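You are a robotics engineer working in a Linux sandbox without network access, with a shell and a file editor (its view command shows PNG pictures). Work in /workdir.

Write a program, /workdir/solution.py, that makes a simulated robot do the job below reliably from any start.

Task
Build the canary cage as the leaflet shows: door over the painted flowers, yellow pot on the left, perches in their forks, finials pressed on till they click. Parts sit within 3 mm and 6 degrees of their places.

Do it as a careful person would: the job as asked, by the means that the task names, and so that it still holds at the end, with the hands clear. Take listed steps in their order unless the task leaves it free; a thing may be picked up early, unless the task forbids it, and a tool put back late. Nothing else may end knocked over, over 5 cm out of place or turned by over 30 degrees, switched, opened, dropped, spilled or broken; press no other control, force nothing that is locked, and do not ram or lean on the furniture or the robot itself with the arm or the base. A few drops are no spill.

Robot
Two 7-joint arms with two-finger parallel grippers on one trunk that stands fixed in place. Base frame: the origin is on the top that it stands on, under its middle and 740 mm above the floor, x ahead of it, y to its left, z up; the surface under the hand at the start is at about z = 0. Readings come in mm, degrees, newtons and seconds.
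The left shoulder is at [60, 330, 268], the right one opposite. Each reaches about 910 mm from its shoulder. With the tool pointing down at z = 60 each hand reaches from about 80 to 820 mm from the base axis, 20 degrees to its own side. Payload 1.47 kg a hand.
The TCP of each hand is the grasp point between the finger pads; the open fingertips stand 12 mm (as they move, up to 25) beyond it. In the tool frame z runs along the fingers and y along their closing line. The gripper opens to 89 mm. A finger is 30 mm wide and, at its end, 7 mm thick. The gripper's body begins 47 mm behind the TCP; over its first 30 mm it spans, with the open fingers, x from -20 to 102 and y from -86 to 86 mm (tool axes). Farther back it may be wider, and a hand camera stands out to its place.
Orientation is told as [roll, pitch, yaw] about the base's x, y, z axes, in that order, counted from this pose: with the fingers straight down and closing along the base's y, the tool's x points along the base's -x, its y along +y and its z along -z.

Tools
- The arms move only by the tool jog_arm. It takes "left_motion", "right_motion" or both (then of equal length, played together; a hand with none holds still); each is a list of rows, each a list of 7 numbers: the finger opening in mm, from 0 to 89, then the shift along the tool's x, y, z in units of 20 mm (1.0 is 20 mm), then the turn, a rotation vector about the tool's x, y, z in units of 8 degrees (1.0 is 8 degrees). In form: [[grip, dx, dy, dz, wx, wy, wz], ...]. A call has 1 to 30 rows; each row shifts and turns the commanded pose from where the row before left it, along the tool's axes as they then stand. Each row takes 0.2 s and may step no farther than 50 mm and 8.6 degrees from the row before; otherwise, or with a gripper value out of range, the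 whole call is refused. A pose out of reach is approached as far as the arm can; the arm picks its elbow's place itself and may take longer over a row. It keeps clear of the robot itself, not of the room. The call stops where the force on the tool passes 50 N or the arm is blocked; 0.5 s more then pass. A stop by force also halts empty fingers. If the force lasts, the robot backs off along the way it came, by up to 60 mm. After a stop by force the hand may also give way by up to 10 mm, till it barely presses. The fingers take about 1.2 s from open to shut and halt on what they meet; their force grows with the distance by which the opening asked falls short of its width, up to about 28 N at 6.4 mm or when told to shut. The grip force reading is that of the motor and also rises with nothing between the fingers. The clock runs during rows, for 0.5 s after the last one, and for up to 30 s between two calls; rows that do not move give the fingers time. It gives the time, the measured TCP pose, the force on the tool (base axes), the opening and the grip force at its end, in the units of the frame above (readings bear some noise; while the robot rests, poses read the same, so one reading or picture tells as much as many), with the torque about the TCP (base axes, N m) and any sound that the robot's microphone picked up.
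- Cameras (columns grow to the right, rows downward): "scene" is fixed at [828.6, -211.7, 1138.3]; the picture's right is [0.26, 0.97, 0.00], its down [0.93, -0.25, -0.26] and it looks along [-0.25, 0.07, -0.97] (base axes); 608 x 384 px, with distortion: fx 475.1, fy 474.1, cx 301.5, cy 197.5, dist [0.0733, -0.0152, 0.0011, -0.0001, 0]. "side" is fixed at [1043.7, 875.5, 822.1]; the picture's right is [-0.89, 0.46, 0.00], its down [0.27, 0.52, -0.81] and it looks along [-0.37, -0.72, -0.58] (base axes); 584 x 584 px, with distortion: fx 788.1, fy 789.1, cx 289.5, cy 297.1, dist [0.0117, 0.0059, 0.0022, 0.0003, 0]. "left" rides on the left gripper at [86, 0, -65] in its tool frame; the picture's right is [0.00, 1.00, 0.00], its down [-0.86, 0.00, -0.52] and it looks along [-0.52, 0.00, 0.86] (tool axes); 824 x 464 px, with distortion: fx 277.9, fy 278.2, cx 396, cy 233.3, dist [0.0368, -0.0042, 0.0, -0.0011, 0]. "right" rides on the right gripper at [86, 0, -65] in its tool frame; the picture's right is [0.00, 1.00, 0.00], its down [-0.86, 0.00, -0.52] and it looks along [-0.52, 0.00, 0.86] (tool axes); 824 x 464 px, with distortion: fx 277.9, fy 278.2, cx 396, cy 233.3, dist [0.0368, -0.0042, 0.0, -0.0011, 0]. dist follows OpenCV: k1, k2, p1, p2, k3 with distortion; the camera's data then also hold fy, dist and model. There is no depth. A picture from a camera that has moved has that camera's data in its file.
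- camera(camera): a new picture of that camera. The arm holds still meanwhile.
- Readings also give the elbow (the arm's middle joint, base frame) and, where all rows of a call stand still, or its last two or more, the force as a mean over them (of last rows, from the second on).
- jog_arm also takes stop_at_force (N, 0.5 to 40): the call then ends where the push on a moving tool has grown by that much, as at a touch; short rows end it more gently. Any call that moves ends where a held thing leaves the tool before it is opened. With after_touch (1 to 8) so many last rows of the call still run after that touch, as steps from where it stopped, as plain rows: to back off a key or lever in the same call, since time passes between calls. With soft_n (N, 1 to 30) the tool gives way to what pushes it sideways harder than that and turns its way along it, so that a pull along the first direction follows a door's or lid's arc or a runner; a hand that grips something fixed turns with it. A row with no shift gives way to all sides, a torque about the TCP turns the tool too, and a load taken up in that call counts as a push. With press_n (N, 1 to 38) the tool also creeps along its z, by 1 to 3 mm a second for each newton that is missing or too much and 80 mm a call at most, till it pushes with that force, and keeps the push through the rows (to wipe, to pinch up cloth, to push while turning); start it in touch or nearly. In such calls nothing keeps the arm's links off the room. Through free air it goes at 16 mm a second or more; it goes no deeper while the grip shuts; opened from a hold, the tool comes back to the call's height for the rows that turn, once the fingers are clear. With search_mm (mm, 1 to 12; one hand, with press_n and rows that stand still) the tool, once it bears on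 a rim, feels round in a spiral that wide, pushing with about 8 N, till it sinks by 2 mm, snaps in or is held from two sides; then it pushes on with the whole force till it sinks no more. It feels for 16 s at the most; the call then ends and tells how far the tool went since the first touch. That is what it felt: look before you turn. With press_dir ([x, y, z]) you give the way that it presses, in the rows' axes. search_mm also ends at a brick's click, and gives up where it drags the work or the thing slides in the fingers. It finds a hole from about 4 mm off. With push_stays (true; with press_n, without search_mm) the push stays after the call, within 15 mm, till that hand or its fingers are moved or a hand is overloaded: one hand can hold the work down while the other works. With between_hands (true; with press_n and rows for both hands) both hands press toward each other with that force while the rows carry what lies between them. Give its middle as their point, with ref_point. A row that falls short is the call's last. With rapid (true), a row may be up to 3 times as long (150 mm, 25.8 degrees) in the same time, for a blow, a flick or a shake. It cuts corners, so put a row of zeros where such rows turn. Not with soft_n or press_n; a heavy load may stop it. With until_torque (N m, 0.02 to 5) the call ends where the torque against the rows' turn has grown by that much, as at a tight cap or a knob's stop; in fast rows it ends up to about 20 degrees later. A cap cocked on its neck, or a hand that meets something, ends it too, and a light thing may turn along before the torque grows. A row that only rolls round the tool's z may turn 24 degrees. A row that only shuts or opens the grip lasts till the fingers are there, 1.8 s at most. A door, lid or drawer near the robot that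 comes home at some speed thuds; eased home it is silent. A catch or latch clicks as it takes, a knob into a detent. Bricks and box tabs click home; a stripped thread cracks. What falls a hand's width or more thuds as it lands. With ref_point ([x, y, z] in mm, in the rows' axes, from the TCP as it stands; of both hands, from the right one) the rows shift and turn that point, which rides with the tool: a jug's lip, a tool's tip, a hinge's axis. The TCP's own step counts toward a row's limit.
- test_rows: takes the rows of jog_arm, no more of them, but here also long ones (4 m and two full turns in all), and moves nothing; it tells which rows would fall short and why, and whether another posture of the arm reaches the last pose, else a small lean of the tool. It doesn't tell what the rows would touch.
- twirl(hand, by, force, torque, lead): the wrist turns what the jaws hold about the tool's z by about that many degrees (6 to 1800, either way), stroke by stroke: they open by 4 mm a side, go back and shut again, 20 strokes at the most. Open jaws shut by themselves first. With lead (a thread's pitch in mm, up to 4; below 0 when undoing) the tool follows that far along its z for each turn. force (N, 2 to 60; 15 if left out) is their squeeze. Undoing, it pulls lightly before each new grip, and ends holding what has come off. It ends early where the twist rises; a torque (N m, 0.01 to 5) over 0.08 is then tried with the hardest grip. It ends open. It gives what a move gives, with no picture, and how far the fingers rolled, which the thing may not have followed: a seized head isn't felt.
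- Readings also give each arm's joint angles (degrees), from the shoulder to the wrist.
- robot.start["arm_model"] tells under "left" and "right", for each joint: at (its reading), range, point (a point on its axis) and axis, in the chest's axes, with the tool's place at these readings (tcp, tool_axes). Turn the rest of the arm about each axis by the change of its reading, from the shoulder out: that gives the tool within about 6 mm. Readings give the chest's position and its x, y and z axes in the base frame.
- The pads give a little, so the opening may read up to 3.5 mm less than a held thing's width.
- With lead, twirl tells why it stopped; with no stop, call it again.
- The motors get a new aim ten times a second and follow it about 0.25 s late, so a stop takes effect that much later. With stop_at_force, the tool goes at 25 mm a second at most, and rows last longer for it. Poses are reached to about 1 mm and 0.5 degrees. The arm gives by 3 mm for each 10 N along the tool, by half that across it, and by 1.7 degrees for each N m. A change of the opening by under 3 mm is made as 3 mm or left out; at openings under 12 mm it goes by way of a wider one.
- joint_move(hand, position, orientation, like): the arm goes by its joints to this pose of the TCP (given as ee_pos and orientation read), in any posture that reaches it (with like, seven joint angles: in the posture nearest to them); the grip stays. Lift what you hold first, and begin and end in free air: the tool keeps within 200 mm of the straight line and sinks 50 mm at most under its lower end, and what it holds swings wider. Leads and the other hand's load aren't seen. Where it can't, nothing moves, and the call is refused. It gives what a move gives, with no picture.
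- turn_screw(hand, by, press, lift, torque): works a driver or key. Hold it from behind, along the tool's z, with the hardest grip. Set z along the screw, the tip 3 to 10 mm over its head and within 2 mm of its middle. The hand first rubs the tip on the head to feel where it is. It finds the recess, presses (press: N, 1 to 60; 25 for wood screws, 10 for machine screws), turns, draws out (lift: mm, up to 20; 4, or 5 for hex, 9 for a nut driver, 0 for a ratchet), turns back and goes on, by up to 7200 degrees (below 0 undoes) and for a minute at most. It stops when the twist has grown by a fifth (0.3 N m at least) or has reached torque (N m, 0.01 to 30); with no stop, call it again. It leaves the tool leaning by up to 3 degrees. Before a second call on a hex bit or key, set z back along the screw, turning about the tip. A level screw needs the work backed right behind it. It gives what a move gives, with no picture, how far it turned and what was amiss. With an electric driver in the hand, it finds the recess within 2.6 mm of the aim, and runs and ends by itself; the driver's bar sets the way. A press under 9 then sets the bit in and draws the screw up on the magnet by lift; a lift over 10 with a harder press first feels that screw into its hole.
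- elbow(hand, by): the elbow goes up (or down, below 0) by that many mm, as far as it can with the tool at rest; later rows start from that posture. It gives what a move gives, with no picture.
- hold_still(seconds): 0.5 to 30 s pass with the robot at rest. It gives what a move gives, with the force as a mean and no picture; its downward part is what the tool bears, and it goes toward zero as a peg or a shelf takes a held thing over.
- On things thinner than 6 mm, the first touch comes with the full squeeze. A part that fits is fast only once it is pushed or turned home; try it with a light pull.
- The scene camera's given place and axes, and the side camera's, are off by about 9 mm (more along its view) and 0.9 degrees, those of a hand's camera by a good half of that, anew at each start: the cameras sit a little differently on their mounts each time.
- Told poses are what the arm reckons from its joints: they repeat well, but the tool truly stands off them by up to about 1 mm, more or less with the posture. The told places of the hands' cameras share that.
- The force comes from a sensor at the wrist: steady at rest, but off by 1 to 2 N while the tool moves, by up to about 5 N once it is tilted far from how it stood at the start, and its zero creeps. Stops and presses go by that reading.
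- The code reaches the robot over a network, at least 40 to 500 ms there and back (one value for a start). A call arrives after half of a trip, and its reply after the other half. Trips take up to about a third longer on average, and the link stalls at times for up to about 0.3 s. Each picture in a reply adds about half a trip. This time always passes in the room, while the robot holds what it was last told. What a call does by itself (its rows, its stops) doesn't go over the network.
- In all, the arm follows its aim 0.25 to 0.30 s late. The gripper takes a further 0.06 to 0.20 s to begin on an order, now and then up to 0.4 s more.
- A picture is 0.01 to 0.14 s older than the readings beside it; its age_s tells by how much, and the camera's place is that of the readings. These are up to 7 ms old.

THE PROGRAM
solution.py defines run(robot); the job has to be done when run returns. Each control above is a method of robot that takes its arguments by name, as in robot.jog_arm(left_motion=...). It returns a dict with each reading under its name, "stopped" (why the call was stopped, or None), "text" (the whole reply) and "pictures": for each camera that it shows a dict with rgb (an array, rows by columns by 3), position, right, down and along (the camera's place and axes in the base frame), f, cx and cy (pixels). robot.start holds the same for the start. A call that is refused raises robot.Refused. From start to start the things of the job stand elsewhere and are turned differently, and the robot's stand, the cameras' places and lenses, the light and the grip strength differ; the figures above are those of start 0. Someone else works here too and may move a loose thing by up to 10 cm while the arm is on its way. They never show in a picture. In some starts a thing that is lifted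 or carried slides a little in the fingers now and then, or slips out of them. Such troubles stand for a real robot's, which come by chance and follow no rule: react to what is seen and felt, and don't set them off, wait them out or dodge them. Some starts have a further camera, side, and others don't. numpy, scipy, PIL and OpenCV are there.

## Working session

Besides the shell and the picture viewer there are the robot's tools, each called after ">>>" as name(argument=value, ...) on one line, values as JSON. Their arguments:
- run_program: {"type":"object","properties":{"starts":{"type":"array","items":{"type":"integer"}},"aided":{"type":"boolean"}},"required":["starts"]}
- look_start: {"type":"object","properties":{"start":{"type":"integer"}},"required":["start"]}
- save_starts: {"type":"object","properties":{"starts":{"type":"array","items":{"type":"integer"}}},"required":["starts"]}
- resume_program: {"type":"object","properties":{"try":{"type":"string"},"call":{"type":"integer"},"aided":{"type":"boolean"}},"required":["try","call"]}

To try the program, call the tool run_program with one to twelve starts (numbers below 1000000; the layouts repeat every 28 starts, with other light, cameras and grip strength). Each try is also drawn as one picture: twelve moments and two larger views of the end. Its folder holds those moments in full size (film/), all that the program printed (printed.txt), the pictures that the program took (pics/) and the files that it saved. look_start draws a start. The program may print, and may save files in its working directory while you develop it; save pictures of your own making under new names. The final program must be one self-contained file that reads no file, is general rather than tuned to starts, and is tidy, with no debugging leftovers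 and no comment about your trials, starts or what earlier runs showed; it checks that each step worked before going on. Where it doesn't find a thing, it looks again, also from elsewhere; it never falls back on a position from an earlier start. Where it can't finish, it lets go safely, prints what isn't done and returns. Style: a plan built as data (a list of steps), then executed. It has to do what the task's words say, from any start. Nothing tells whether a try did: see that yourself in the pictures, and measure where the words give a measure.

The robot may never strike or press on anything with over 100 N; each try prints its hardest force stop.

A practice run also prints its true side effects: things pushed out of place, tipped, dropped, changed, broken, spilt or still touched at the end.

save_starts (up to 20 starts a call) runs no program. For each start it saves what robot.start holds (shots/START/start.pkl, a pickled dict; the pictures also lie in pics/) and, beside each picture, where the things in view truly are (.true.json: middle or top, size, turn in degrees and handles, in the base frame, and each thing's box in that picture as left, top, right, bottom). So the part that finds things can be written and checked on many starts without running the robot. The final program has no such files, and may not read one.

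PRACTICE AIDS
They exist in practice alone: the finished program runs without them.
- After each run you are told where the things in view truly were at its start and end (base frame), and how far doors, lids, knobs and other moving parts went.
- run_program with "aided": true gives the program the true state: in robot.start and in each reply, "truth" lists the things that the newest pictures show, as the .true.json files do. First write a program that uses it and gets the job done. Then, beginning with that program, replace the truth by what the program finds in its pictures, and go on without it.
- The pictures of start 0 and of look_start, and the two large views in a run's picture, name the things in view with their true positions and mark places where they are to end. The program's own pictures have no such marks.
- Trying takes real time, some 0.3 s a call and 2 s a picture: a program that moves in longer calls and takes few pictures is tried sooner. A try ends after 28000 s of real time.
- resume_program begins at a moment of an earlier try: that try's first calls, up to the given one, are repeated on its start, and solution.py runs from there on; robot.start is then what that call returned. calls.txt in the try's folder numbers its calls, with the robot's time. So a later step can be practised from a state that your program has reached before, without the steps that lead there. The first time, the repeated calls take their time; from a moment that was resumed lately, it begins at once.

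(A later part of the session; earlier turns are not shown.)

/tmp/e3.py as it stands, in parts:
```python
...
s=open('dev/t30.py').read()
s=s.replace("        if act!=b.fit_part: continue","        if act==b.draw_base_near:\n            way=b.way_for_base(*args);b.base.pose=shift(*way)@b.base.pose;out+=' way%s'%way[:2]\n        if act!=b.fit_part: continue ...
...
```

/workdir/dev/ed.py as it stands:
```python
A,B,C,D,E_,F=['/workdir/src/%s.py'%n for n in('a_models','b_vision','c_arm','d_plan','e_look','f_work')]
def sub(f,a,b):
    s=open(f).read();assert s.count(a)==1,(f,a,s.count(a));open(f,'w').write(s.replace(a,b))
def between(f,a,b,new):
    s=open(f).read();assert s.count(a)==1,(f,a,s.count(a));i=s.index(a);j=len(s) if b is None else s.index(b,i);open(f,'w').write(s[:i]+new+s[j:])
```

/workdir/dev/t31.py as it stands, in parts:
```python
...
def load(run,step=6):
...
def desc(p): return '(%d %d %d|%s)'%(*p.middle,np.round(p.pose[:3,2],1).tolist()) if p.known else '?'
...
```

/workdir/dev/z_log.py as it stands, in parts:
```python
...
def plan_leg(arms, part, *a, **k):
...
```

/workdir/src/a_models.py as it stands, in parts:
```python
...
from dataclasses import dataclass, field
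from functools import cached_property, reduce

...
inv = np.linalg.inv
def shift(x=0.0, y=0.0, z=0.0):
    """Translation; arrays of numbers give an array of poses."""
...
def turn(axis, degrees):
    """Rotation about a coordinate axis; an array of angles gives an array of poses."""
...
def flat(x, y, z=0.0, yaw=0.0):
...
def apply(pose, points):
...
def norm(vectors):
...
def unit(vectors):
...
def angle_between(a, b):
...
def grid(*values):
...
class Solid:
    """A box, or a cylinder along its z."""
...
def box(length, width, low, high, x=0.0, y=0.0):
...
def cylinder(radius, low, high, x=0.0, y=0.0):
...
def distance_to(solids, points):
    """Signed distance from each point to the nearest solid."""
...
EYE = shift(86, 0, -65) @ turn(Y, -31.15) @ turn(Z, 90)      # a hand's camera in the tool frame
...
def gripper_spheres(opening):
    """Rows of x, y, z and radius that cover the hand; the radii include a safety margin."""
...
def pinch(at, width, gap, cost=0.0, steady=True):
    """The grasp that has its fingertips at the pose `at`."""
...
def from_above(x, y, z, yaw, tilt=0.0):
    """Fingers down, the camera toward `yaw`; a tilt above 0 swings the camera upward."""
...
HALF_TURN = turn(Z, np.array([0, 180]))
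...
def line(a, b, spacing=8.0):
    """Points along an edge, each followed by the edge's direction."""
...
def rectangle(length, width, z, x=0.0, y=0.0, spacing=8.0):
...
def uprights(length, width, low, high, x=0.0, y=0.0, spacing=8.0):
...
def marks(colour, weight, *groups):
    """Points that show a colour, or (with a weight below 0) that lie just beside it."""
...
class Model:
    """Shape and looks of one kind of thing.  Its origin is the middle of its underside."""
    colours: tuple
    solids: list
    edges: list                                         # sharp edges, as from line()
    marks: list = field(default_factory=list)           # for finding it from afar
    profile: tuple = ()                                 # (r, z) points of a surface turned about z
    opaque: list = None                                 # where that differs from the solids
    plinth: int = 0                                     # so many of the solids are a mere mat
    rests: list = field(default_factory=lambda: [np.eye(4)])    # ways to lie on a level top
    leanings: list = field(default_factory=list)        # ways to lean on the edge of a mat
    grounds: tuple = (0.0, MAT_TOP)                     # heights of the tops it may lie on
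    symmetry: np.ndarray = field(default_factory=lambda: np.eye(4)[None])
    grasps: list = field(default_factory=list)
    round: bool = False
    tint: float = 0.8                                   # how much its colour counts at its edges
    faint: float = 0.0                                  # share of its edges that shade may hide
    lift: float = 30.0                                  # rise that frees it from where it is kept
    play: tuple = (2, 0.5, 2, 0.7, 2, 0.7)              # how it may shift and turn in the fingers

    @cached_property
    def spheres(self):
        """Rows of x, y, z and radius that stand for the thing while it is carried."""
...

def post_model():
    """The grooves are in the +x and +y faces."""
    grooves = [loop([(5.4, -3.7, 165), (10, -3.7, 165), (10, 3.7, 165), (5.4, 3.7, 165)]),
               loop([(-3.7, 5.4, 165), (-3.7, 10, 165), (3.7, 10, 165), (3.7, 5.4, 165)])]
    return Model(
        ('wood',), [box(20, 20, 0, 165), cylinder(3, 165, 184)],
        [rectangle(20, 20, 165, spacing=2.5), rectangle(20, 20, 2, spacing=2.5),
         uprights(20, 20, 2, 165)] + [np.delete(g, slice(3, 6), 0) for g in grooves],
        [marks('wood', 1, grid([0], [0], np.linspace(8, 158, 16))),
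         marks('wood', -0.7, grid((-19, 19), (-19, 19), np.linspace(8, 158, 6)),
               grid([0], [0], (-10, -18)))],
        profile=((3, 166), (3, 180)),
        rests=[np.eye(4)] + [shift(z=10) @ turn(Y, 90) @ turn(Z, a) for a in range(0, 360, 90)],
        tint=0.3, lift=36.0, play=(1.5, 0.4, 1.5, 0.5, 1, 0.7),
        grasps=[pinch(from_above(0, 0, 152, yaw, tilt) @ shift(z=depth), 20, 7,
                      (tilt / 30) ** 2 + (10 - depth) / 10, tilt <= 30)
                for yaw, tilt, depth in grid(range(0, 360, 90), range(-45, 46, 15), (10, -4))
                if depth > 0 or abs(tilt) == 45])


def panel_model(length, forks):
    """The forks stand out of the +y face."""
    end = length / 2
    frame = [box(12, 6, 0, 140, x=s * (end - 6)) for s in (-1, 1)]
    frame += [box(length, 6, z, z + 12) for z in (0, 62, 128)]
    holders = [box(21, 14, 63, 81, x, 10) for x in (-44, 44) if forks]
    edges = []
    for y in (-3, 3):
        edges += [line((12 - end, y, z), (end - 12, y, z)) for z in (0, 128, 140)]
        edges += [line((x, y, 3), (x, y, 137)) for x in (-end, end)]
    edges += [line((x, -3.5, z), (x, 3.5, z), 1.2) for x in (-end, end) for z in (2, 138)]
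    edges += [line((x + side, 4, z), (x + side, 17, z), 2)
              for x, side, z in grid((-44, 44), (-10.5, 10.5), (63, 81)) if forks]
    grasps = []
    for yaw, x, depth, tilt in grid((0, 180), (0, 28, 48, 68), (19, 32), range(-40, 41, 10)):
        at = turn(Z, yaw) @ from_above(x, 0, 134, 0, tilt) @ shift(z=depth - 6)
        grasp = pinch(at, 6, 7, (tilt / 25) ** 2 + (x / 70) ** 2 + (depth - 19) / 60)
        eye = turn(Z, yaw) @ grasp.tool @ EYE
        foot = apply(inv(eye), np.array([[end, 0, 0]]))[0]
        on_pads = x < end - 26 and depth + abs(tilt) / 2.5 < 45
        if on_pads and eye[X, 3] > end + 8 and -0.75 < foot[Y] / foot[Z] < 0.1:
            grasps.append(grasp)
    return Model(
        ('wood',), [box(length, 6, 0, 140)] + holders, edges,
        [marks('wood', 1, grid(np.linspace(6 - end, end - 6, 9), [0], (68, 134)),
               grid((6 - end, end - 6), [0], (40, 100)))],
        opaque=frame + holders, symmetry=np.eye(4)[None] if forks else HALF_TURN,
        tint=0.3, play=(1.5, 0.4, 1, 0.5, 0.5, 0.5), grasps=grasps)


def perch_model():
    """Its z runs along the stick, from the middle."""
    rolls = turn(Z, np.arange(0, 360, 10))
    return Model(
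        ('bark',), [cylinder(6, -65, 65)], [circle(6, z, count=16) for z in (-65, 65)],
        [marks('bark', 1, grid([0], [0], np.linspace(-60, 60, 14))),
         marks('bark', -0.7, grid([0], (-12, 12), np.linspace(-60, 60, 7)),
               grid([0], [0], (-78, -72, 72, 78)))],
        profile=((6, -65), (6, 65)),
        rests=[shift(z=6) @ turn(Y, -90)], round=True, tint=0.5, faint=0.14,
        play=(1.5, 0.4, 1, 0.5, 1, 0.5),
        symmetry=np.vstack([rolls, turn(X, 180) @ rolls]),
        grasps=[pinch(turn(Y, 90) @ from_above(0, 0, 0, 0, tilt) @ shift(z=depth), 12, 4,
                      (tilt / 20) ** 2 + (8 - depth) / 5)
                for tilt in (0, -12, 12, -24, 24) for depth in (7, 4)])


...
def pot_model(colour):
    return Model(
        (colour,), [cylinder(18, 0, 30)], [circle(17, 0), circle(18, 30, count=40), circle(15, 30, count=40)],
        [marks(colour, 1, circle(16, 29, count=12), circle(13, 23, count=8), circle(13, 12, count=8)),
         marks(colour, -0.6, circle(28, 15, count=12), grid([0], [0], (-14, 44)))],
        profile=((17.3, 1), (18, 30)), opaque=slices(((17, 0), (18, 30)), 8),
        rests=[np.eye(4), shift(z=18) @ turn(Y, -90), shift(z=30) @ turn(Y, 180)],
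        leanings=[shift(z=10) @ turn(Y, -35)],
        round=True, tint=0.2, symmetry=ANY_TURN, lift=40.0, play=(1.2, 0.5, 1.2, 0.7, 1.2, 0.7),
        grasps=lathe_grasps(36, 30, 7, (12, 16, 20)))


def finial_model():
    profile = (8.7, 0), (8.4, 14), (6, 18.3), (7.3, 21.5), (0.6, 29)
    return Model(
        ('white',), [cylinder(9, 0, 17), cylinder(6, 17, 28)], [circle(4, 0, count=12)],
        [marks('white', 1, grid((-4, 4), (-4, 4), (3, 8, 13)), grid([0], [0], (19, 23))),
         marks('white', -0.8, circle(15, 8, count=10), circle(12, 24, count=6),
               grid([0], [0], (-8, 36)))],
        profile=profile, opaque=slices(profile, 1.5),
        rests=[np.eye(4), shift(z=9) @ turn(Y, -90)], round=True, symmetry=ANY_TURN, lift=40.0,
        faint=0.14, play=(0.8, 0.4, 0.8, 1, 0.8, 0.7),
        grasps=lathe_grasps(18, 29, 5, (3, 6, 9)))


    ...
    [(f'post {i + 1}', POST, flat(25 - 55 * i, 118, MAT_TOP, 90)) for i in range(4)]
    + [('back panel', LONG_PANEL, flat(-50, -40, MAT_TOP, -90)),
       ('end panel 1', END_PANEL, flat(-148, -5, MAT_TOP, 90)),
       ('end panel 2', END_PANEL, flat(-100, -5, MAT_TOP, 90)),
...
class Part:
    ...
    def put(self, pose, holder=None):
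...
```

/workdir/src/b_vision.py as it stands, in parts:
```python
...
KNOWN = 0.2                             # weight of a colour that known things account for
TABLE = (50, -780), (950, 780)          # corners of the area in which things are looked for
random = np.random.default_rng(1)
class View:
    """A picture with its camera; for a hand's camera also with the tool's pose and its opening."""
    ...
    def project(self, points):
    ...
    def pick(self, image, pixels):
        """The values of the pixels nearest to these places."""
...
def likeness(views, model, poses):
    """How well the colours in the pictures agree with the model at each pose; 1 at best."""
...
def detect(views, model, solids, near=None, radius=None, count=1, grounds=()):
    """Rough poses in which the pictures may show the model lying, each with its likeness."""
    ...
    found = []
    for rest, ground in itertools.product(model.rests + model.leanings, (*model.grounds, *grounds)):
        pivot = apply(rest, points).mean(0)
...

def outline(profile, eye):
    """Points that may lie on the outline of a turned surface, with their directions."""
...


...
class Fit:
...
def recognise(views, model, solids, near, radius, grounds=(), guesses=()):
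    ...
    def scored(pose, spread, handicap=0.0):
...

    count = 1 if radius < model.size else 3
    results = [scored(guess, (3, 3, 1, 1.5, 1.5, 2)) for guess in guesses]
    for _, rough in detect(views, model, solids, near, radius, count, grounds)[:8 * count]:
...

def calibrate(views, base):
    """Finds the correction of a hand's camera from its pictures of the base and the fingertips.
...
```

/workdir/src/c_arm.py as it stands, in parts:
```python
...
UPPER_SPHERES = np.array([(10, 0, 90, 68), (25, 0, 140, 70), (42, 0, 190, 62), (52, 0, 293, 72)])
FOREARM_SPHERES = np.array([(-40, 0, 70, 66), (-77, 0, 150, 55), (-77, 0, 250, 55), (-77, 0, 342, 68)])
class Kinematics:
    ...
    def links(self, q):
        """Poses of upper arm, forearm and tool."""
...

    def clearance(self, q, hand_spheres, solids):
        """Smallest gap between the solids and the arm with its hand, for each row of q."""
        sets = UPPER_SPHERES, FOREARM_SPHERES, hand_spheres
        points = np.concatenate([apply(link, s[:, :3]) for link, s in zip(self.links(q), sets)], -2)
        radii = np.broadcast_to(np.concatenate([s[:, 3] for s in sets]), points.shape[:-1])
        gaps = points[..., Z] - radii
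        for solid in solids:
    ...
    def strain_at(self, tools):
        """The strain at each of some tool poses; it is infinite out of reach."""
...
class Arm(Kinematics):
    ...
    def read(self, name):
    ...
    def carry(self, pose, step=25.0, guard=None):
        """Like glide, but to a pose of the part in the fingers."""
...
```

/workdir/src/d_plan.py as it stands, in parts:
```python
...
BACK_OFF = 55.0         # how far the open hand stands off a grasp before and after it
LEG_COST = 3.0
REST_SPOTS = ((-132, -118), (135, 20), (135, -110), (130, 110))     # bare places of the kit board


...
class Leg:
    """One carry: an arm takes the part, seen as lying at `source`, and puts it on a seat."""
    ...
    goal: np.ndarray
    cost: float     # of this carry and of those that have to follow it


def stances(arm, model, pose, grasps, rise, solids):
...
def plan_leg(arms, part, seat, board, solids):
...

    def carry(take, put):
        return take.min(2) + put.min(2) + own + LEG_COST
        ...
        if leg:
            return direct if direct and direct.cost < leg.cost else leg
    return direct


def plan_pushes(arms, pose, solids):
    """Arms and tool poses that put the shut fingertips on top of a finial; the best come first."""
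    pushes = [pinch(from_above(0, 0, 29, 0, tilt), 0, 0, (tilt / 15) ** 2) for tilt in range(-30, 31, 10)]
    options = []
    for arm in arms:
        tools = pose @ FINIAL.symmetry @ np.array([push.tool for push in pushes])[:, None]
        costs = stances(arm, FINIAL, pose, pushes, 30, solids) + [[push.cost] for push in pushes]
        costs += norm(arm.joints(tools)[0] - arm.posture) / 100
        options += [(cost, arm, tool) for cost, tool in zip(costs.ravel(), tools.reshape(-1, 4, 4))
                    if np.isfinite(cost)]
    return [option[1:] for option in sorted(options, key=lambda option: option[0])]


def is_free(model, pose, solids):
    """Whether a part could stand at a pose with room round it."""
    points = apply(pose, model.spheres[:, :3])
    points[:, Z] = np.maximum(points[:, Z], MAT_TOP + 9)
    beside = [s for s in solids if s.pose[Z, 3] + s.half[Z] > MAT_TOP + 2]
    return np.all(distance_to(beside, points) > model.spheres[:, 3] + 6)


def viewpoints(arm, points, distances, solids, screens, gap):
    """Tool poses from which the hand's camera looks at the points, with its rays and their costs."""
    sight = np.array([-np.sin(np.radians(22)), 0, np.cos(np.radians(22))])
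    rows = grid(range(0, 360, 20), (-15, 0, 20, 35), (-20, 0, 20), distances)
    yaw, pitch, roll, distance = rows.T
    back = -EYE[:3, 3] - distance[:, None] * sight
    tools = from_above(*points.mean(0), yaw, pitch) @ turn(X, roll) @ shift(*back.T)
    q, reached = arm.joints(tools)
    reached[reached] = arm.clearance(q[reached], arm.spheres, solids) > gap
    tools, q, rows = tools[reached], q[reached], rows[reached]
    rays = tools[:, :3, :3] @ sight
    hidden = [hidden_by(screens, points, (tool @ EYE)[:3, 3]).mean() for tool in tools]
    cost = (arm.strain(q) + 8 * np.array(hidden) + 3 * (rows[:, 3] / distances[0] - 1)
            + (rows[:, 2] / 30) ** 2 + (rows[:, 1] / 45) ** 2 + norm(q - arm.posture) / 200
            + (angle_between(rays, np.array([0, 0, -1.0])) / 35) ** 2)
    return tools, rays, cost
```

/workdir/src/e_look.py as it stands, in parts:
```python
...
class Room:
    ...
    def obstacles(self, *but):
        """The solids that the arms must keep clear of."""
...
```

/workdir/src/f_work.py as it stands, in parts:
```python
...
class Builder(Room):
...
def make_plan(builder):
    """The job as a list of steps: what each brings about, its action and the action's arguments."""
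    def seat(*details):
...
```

View /workdir/v/a.png

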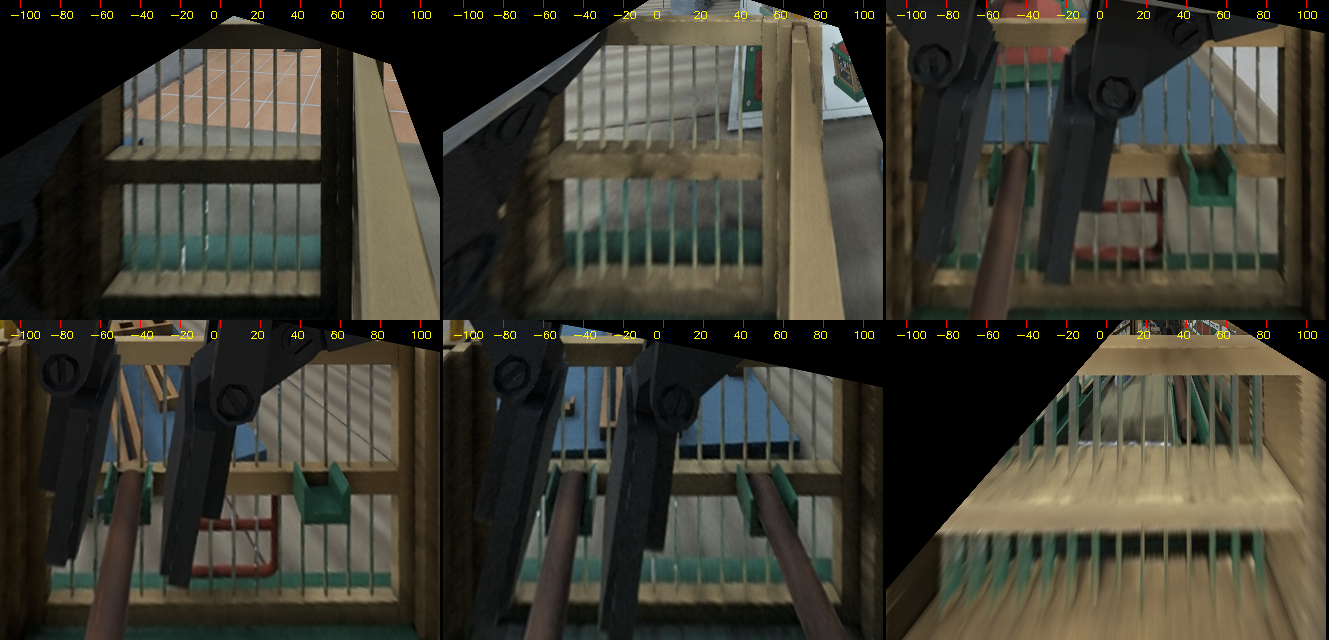

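```bash
cd /workdir && cp -r src /tmp/src_025
cat > /tmp/e.py <<'E'
exec(open('dev/ed.py').read())
# ---- models
sub(A,"""    grasps: list = field(default_factory=list)
""","""    flips: tuple = ()                                   # poses that look much the same, but are not
    grasps: list = field(default_factory=list)
""")
between(A,"def post_model():","def panel_model(",'''def about(height, turns):
    """Turns about a point on the z axis."""
    return shift(z=height) @ turns @ shift(z=-height)


def post_model():
    """The grooves are in the +x and +y faces."""
    groove = [line((5.4, -3.7, 165), (5.4, 3.7, 165))]
    groove += [line((5.4, y, 165), (10, y, 165)) for y in (-3.7, 3.7)]
    groove += [line((10, y, 28), (10, y, 165), 14) for y in (-3.7, 3.7)]
    rolls = turn(Z, np.arange(0, 360, 90))
    grasps = [pinch(from_above(0, 0, 152, yaw, tilt) @ shift(z=10), 20, 7, (tilt / 30) ** 2)
              for yaw, tilt in grid(range(0, 360, 90), range(-30, 31, 15))]
    grasps += [pinch(from_above(0, 0, z, yaw, tilt) @ shift(z=depth), 20, 6, 1 + abs(z - 70) / 60 - depth / 8, False)
               for yaw, z, (tilt, depth) in itertools.product(
                   range(0, 360, 90), (25, 55, 85, 115, 145), ((90, 7), (-90, 7), (65, 1), (-65, 1), (115, 1), (-115, 1)))]
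    return Model(
        ('wood',), [box(20, 20, 0, 165), cylinder(3, 165, 184)],
        [rectangle(20, 20, 165, spacing=2.5), rectangle(20, 20, 2, spacing=2.5),
         uprights(20, 20, 2, 165)] + groove + [edge[:, [1, 0, 2, 4, 3, 5]] for edge in groove],
        [marks('wood', 1, grid([0], [0], np.linspace(8, 158, 16))),
         marks('wood', -0.7, grid((-19, 19), (-19, 19), np.linspace(8, 158, 6)),
               grid([0], [0], (-10, -18)))],
        profile=((3, 166), (3, 180)), rests=[np.eye(4), shift(z=10) @ turn(Y, 90)],
        flips=(*rolls[1:], *about(82.5, turn(X, 180) @ rolls)),
        tint=0.3, lift=36.0, play=(1.5, 0.4, 1.5, 0.5, 1, 0.7), grasps=grasps)


def panel_grasps(end, forks):
    """Grasps on a panel; the steady ones are on its top rail and let the camera see its foot."""
    grasps = []
    for yaw, x, depth, tilt in grid((0, 180), (0, 28, 48, 68), (19, 32), range(-40, 41, 10)):
        at = turn(Z, yaw) @ from_above(x, 0, 134, 0, tilt) @ shift(z=depth - 6)
        grasp = pinch(at, 6, 7, (tilt / 25) ** 2 + (x / 70) ** 2 + (depth - 19) / 60)
        eye = turn(Z, yaw) @ grasp.tool @ EYE
        foot = apply(inv(eye), np.array([[end, 0, 0]]))[0]
        on_pads = x < end - 26 and depth + abs(tilt) / 2.5 < 45
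        if on_pads and eye[X, 3] > end + 8 and -0.75 < foot[Y] / foot[Z] < 0.1:
            grasps.append(grasp)
    # By the faces, at any edge.
    for side, along, yaw, tilt in grid(range(0, 360, 90), (-1, 0, 1), (0, 180), (-30, 0, 30)):
        half, out = (70, end) if side % 180 else (end, 70)
        at = shift(z=70) @ turn(Y, side) @ from_above(along * (half - 18), 0, out - 6, yaw, tilt)
        grasps.append(pinch(at @ shift(z=8), 6, 4, 1 + abs(along) / 2 + abs(tilt) / 60, False))
    # Through the bars by a stile, or by a fork, for when it lies flat.
    for x, z, face, yaw, depth in grid((6 - end, end - 6), (37, 101), (90, -90), (90, -90), (1.5, 4.5)):
        at = shift(x, 0, z) @ turn(X, face) @ from_above(0, 0, -depth, yaw)
        grasps.append(pinch(at, 12, 1.7, 4 - depth / 2, False))
    for x, yaw in grid((-44, 44), (90, -90)) if forks else ():
        grasps.append(pinch(shift(x, 0, 72) @ turn(X, -90) @ from_above(0, 0, 5.5, yaw), 21, 6, 1, False))
    return grasps


''')
between(A,"""    grasps = []
    for yaw, x, depth, tilt in grid((0, 180), (0, 28, 48, 68), (19, 32), range(-40, 41, 10)):
        at = turn(Z, yaw) @ from_above(x, 0, 134, 0, tilt) @ shift(z=depth - 6)
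        grasp = pinch(at, 6, 7, (tilt / 25) ** 2 + (x / 70) ** 2 + (depth - 19) / 60)
        eye = turn(Z, yaw) @ grasp.tool @ EYE
        foot = apply(inv(eye), np.array([[end, 0, 0]]))[0]
        on_pads = x < end - 26 and depth + abs(tilt) / 2.5 < 45
        if on_pads and eye[X, 3] > end + 8 and -0.75 < foot[Y] / foot[Z] < 0.1:
            grasps.append(grasp)
    return Model(""","def perch_model",'''    edges += [line((x, y, z + 2), (x, y, z + 48), 12) for x, y, z in grid((12 - end, end - 12), (-3, 3), (12, 76))]
    edges += [line((12 - end, y, z), (end - 12, y, z), 16) for y, z in grid((-3, 3), (12, 62, 74))]
    rails = np.vstack([grid(np.linspace(6 - end, end - 6, 9), [0], (6, 68, 134)),
                       grid((6 - end, end - 6), [0], (21, 37, 53, 85, 101, 117))])
    around = apply(shift(z=70) @ turn(X, 90), rectangle(length + 16, 156, 0, spacing=30)[:, :3])
    spins = turn(Y, np.array([0, 180] if forks else [0, 90, 180, 270]))
    return Model(
        ('wood',), [box(length, 6, 0, 140)] + holders, edges,
        [marks('wood', 1, rails), marks('wood', -0.5, around)], opaque=frame + holders,
        symmetry=np.eye(4)[None] if forks else HALF_TURN,
        flips=(*about(70, spins[1:]), *about(70, spins @ turn(Z, 180))[:2 * forks]),
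        tint=0.3, play=(1.5, 0.4, 1, 0.5, 0.5, 0.5), grasps=panel_grasps(end, forks))


''')
sub(A,"""        leanings=[shift(z=10) @ turn(Y, -35)],
""","""        flips=(about(15, turn(X, 180)),),
""")
sub(A,"""    leanings: list = field(default_factory=list)        # ways to lean on the edge of a mat
""","")
sub(A,"faint=0.14, play=(0.8,","flips=(about(13, turn(X, 180)),), faint=0.14, play=(0.8,")
# ---- vision
sub(B,"model.rests + model.leanings","model.rests")
sub(B,'''def outline(profile, eye):''','''def detect_anyhow(views, model, solids, near, radius):
    """Rough poses in which pictures from several sides may show the model, however it has fallen."""
    colour, _, points = model.marks[0]
    step, reach = np.clip(max(model.size, radius) / 20, 3, 9), radius + model.size / 2
    low = np.r_[near[:2] - reach, step / 2]
    axes = [np.arange(a, b, step) for a, b in zip(low, near + reach)]
    spots = np.stack(np.meshgrid(*axes, indexing='ij'), -1)
    gaps = np.minimum(distance_to(solids, spots), spots[..., Z])
    shown = np.array([view.pick(view.colour(colour), view.project(spots)) for view in views])
    spots = spots[(shown.min(0) > KNOWN / 2) & (shown.max(0) > 0.6) & (gaps > 0)]
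    if not len(spots):
        return []
    centres, radii = np.split(model.spheres[::1 + len(model.spheres) // 50], [3], 1)

    def score(poses):
        cells = np.rint((apply(poses, centres) - low) / step).astype(int)
        gap = gaps[tuple(np.moveaxis(np.clip(cells, 0, np.array(gaps.shape) - 1), -1, 0))] - radii.T
        afloat, sunk = gap.min(1) - step, np.mean(gap < -step, 1) + np.mean(cells[..., Z] < -1, 1)
        return likeness(views, model, poses) - np.maximum(afloat, 0) / 80 - sunk

    def jolted(poses, scale):
        moves = shift(*(model.middle + scale * random.normal(size=(len(poses), 3))).T)
        turns = random.normal(size=(len(poses), 3)) * 2 * scale / model.size
        moves[:, :3, :3] = Rotation.from_rotvec(turns).as_matrix()
        return poses @ moves @ shift(*-model.middle)

    count = 30000
    yaw, slope, roll = random.uniform(-180, 180, (3, count))
    poses = (shift(*random.choice(spots, count).T) @ turn(Z, yaw) @ turn(X, slope)
             @ turn(Y, np.where(np.arange(count) % 2, roll, 0)) @ shift(*-random.choice(points, count).T))
    scores = np.concatenate([score(part) for part in np.array_split(poses, 6)])
    for scale, kept in zip(np.geomspace(model.size / 10, 1, 14), np.geomspace(600, 60, 14).astype(int)):
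        poses = np.tile(poses[np.argsort(-scores)[:kept]], (4000 // kept, 1, 1))
        poses[kept:] = jolted(poses[kept:], scale)
        scores = score(poses).reshape(-1, kept)
        poses, scores = poses[scores.argmax(0) * kept + np.arange(kept)], scores.max(0)
    found = []
    for pose in poses[np.argsort(-scores)]:
        cloud = apply(pose, points)
        if all(norm(cloud[:, None] - apply(other, points)).min(1).max() > model.size / 12 for other in found):
            found.append(pose)
    return found[:10]


def outline(profile, eye):''')
between(B,"""    count = 1 if radius < model.size else 3
""","def calibrate(",'''    def best(count):
        return sorted(results, key=lambda item: -item[0])[:count]

    count, sway = 1 if radius < model.size else 3, min(700 / model.size, 10)
    level, free = (4, 4, 0.5, 0.5, 0.5, 2.5 * sway), (4, 4, 4, sway, sway, sway)
    results = [scored(guess, (3, 3, 1, 1.5, 1.5, 2)) for guess in guesses]
    results += [scored(rough, level) for _, rough in detect(views, model, solids, near, radius, count, grounds)[:8 * count]]
    results += [scored(found.pose @ flip, level) for _, found in best(2 * count) for flip in model.flips]
    if len(views) > 1 and not any(score > CERTAIN for score, _ in results):
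        roughs = [found.pose for _, found in best(3)] + detect_anyhow(views, model, solids, near, radius)
        results += [scored(rough, free, 0.07) for rough in roughs]
        results += [scored(found.pose @ flip, free, 0.07) for _, found in best(3) for flip in model.flips]
    return best(6)


''')
sub(B,"TABLE = (50","CERTAIN = 0.95                          # score of a fit that ends the search for a better one\nTABLE = (50")
# ---- arm
sub(C,'''    def clearance(self, q, hand_spheres, solids):
        """Smallest gap between the solids and the arm with its hand, for each row of q."""
        sets = UPPER_SPHERES, FOREARM_SPHERES, hand_spheres
        points = np.concatenate([apply(link, s[:, :3]) for link, s in zip(self.links(q), sets)], -2)
        radii = np.broadcast_to(np.concatenate([s[:, 3] for s in sets]), points.shape[:-1])
''','''    def cover(self, q, hand_spheres):
        """Centres and radii of the spheres that cover the arm with its hand."""
        sets = UPPER_SPHERES, FOREARM_SPHERES, hand_spheres
        points = np.concatenate([apply(link, s[:, :3]) for link, s in zip(self.links(q), sets)], -2)
        return points, np.broadcast_to(np.concatenate([s[:, 3] for s in sets]), points.shape[:-1])

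    def solids(self, q, opening):
        """The arm as an obstacle for the other one."""
        return [Solid(shift(*centre), np.full(3, 0.9 * radius), True)
                for centre, radius in zip(*self.cover(q, gripper_spheres(opening)))]

    def clearance(self, q, hand_spheres, solids):
        """Smallest gap between the solids and the arm with its hand, for each row of q."""
        points, radii = self.cover(q, hand_spheres)
''')
# ---- plan
sub(D,"""    cost: float     # of this carry and of those that have to follow it
""","""    cost: float     # of this carry and of those that have to follow it
    relay: object = None    # the leg of the other arm, if that takes the part over at `goal`
""")
sub(D,"""    def carry(take, put):""","""    def carry(take, put):""")
sub(D,"""        if leg:
            return direct if direct and direct.cost < leg.cost else leg
    return direct

""",'''        if leg:
            return direct if direct and direct.cost < leg.cost else leg
    return direct or (None if model.round else plan_relay(arms, part, seat, here[..., 0] + own, home, solids))


def meeting(arms, model, grasps, solids):
    """The best pose in mid air in which two arms can both hold a part, with its cost."""
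    tools = np.array([grasp.tool for grasp in grasps])
    one, two = tools[:, :3, Z]
    frame = shift(*tools[:, :3, 3].mean(0))
    frame[:3, Y], frame[:3, Z] = unit(two - one) * np.sign(arms[0].shoulder[Y]), -unit(one + two)
    frame[:3, X] = np.cross(frame[:3, Y], frame[:3, Z])
    yaw, pitch, roll = grid((-30, 0, 30), (-30, 0), (-20, 0, 20)).T
    poses = shift(*MEETING_PLACE) @ turn(Z, yaw) @ turn(Y, pitch) @ turn(X, roll) @ inv(frame)
    costs = sum(arm.strain_at(poses @ tool @ shift(z=back))
                for arm, tool in zip(arms, tools) for back in (0, -BACK_OFF)) / 2
    costs[[distance_to(solids, apply(pose, model.spheres[:, :3])).min() < 30 for pose in poses]] = np.inf
    return poses[costs.argmin()], costs.min()


def plan_relay(arms, part, seat, taking, home, solids):
    """Legs that pass a fallen part from hand to hand, once or twice, till it is held rightly; or None."""
    model, grasps = part.model, part.model.grasps
    own, tools = np.array([g.cost for g in grasps]), np.array([g.tool for g in grasps])
    hands = [gripper_spheres(g.opening) for g in grasps]
    hands = [(apply(tool, hand[:, :3]), hand[:, 3]) for tool, hand in zip(tools, hands)]

    @cache
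    def passing(a, g, h):
        """The pose and the cost at which arm a with grasp g hands the part to grasp h."""
        (these, radii), (those, others) = hands[g], hands[h]
        gap = (norm(these[:, None] - those) - radii[:, None] - others).min()
        if gap < 12 or grasps[h].opening < grasps[h].width + 7 or not 40 < angle_between(*tools[[g, h], :3, Z]) < 140:
            return None, np.inf
        pose, cost = meeting((arms[a], arms[1 - a]), model, (grasps[g], grasps[h]), solids)
        return pose, cost + 20 / gap + own[h] + LEG_COST

    def cheapest(costs, count):
        return [g for g in np.argsort(costs)[:count] if np.isfinite(costs[g])]

    chains = [(taking[a, g] + LEG_COST, a, [g], [part.pose]) for a in (0, 1) for g in cheapest(taking[a], 10)]
    for _ in range(2):
        longer = []
        for cost, a, held, poses in chains:
            for h in cheapest(own + np.minimum(home[1 - a].min(1), 3), 60):
                pose, more = passing(a, held[-1], h)
                if np.isfinite(more):
                    longer.append((cost + more, 1 - a, held + [h], poses + [pose]))
        chains = sorted(longer, key=lambda chain: chain[0])[:12]
        cost, a, held, poses = min(longer, key=lambda chain: chain[0] + home[chain[1], chain[2][-1]].min(),
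                                   default=(np.inf, 0, [0], []))
        if np.isfinite(cost + home[a, held[-1]].min()):
            leg, goal = None, seat.pose @ model.symmetry[home[a, held[-1]].argmin()]
            for g, source in zip(held[::-1], poses[::-1]):
                leg, goal, a = Leg(arms[a], grasps[g], source, seat, goal, cost, leg), source, 1 - a
            return leg
    return None

''')
sub(D,"LEG_COST = 3.0\n","LEG_COST = 3.0\nMEETING_PLACE = 420, 0, 400     # where one hand passes a part to the other\n")
sub(A,"from functools import cached_property, reduce","from functools import cache, cached_property, reduce")
E
python /tmp/e.py; cat > /tmp/a.py <<'E'
exec(open('dev/t31.py').read())
import time
b=load('024_start24',14)
plan=make_plan(b)
def tryit(name,pose,step):
    p=b.parts[name];old=p.holder,p.local;p.put(pose);seat=plan[step][2][1];t=time.time()
    leg=plan_leg(b.arms,p,seat,b.board,b.obstacles(p));o=''
    while leg: o+=' %s at%s z%s'%(leg.arm.side,leg.grasp.tool[:3,3].round(),leg.grasp.tool[:3,2].round(1));c=leg.cost;leg=leg.relay
    print(name,desc(p),o and o+' c%.1f'%c,'%.1fs'%(time.time()-t));p.holder,p.local=old
tryit('back panel',flat(330,100,3,20)@turn(X,90),14)
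tryit('back panel',flat(330,100,3,200)@turn(X,-83)@shift(0,-14,0),14)
tryit('end panel 1',flat(300,100,3,70)@turn(X,90),15)
tryit('end panel 1',flat(300,100,3,70)@turn(X,90),16)
tryit('end panel 1',flat(680,-420,17,0)@turn(X,90)@shift(z=-70),16)
b=load('024_start24',10);plan=make_plan(b)
for k in (10,11,12,13): tryit('post 4',flat(330,100,10,30*k)@turn(Y,90)@shift(z=-80),k)
for k in (10,11,12,13): tryit('post 4',flat(680,-420,24,30*k)@turn(Y,90)@shift(z=-80),k)
E
python /tmp/a.py
```

```text
back panel (353 34 8|[0.3, -0.9, 0.0])  left at[-44.  30.  72.] z[ 0. -1. -0.] right at[ 28.   0. 146.] z[ 0.  0. -1.] c7.8 11.7s
back panel (353 35 20|[0.3, -0.9, 0.1])  left at[ 92. -20. 101.] z[ 0.  1. -0.] right at[ 28.   0. 146.] z[ 0.  0. -1.] c9.5 17.4s
end panel 1 (365 76 3|[0.9, -0.3, 0.0])  left at[-58.  23.  37.] z[ 0. -1. -0.] right at[ -0.   0. 133.] z[-0.2  0.  -1. ] c11.0 13.5s
end panel 1 (365 76 3|[0.9, -0.3, 0.0])  left at[-58.  23.  37.] z[ 0. -1. -0.] right at[  0.   0. 146.] z[ 0.  0. -1.] c10.6 13.7s
end panel 1 (680 -420 17|[0.0, -1.0, 0.0])  right at[-58.  23.  37.] z[ 0. -1. -0.] left at[ 24.   0. 145.] z[ 0.3 -0.  -0.9] c11.1 5.3s
post 4 (337 86 10|[0.5, -0.9, 0.0])  right at[-18.   0.  55.] z[ 1. -0. -0.] left at[ -0.  -4. 166.] z[ 0.   0.3 -1. ] c7.3 12.4s
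post 4 (343 92 10|[0.9, -0.5, 0.0])  right at[-18.   0.  55.] z[ 1. -0. -0.] left at[  0.   0. 167.] z[ 0.  0. -1.] c7.1 9.9s
post 4 (345 99 10|[1.0, -0.0, 0.0])  left at[-18.   0.  55.] z[ 1. -0. -0.] right at[  0.   0. 167.] z[ 0.  0. -1.] c7.6 13.4s
post 4 (343 107 10|[0.9, 0.5, 0.0])  left at[-18.   0.  55.] z[ 1. -0. -0.] right at[  0.   0. 167.] z[ 0.  0. -1.] c7.4 14.6s
post 4 (687 -433 24|[0.5, -0.9, 0.0])  right at[-18.   0.  55.] z[ 1. -0. -0.] left at[ -0.  -4. 166.] z[ 0.   0.3 -1. ] c7.4 9.3s
post 4 (693 -427 24|[0.9, -0.5, 0.0])  right at[-18.   0.  55.] z[ 1. -0. -0.] left at[  0.   0. 167.] z[ 0.  0. -1.] c7.0 8.7s
post 4 (695 -420 24|[1.0, -0.0, 0.0])  right at[-18.   0.  55.] z[ 1. -0. -0.] left at[  0.   7. 165.] z[-0.  -0.5 -0.9] c8.2 5.6s
post 4 (693 -412 24|[0.9, 0.5, 0.0])  14.2s
```

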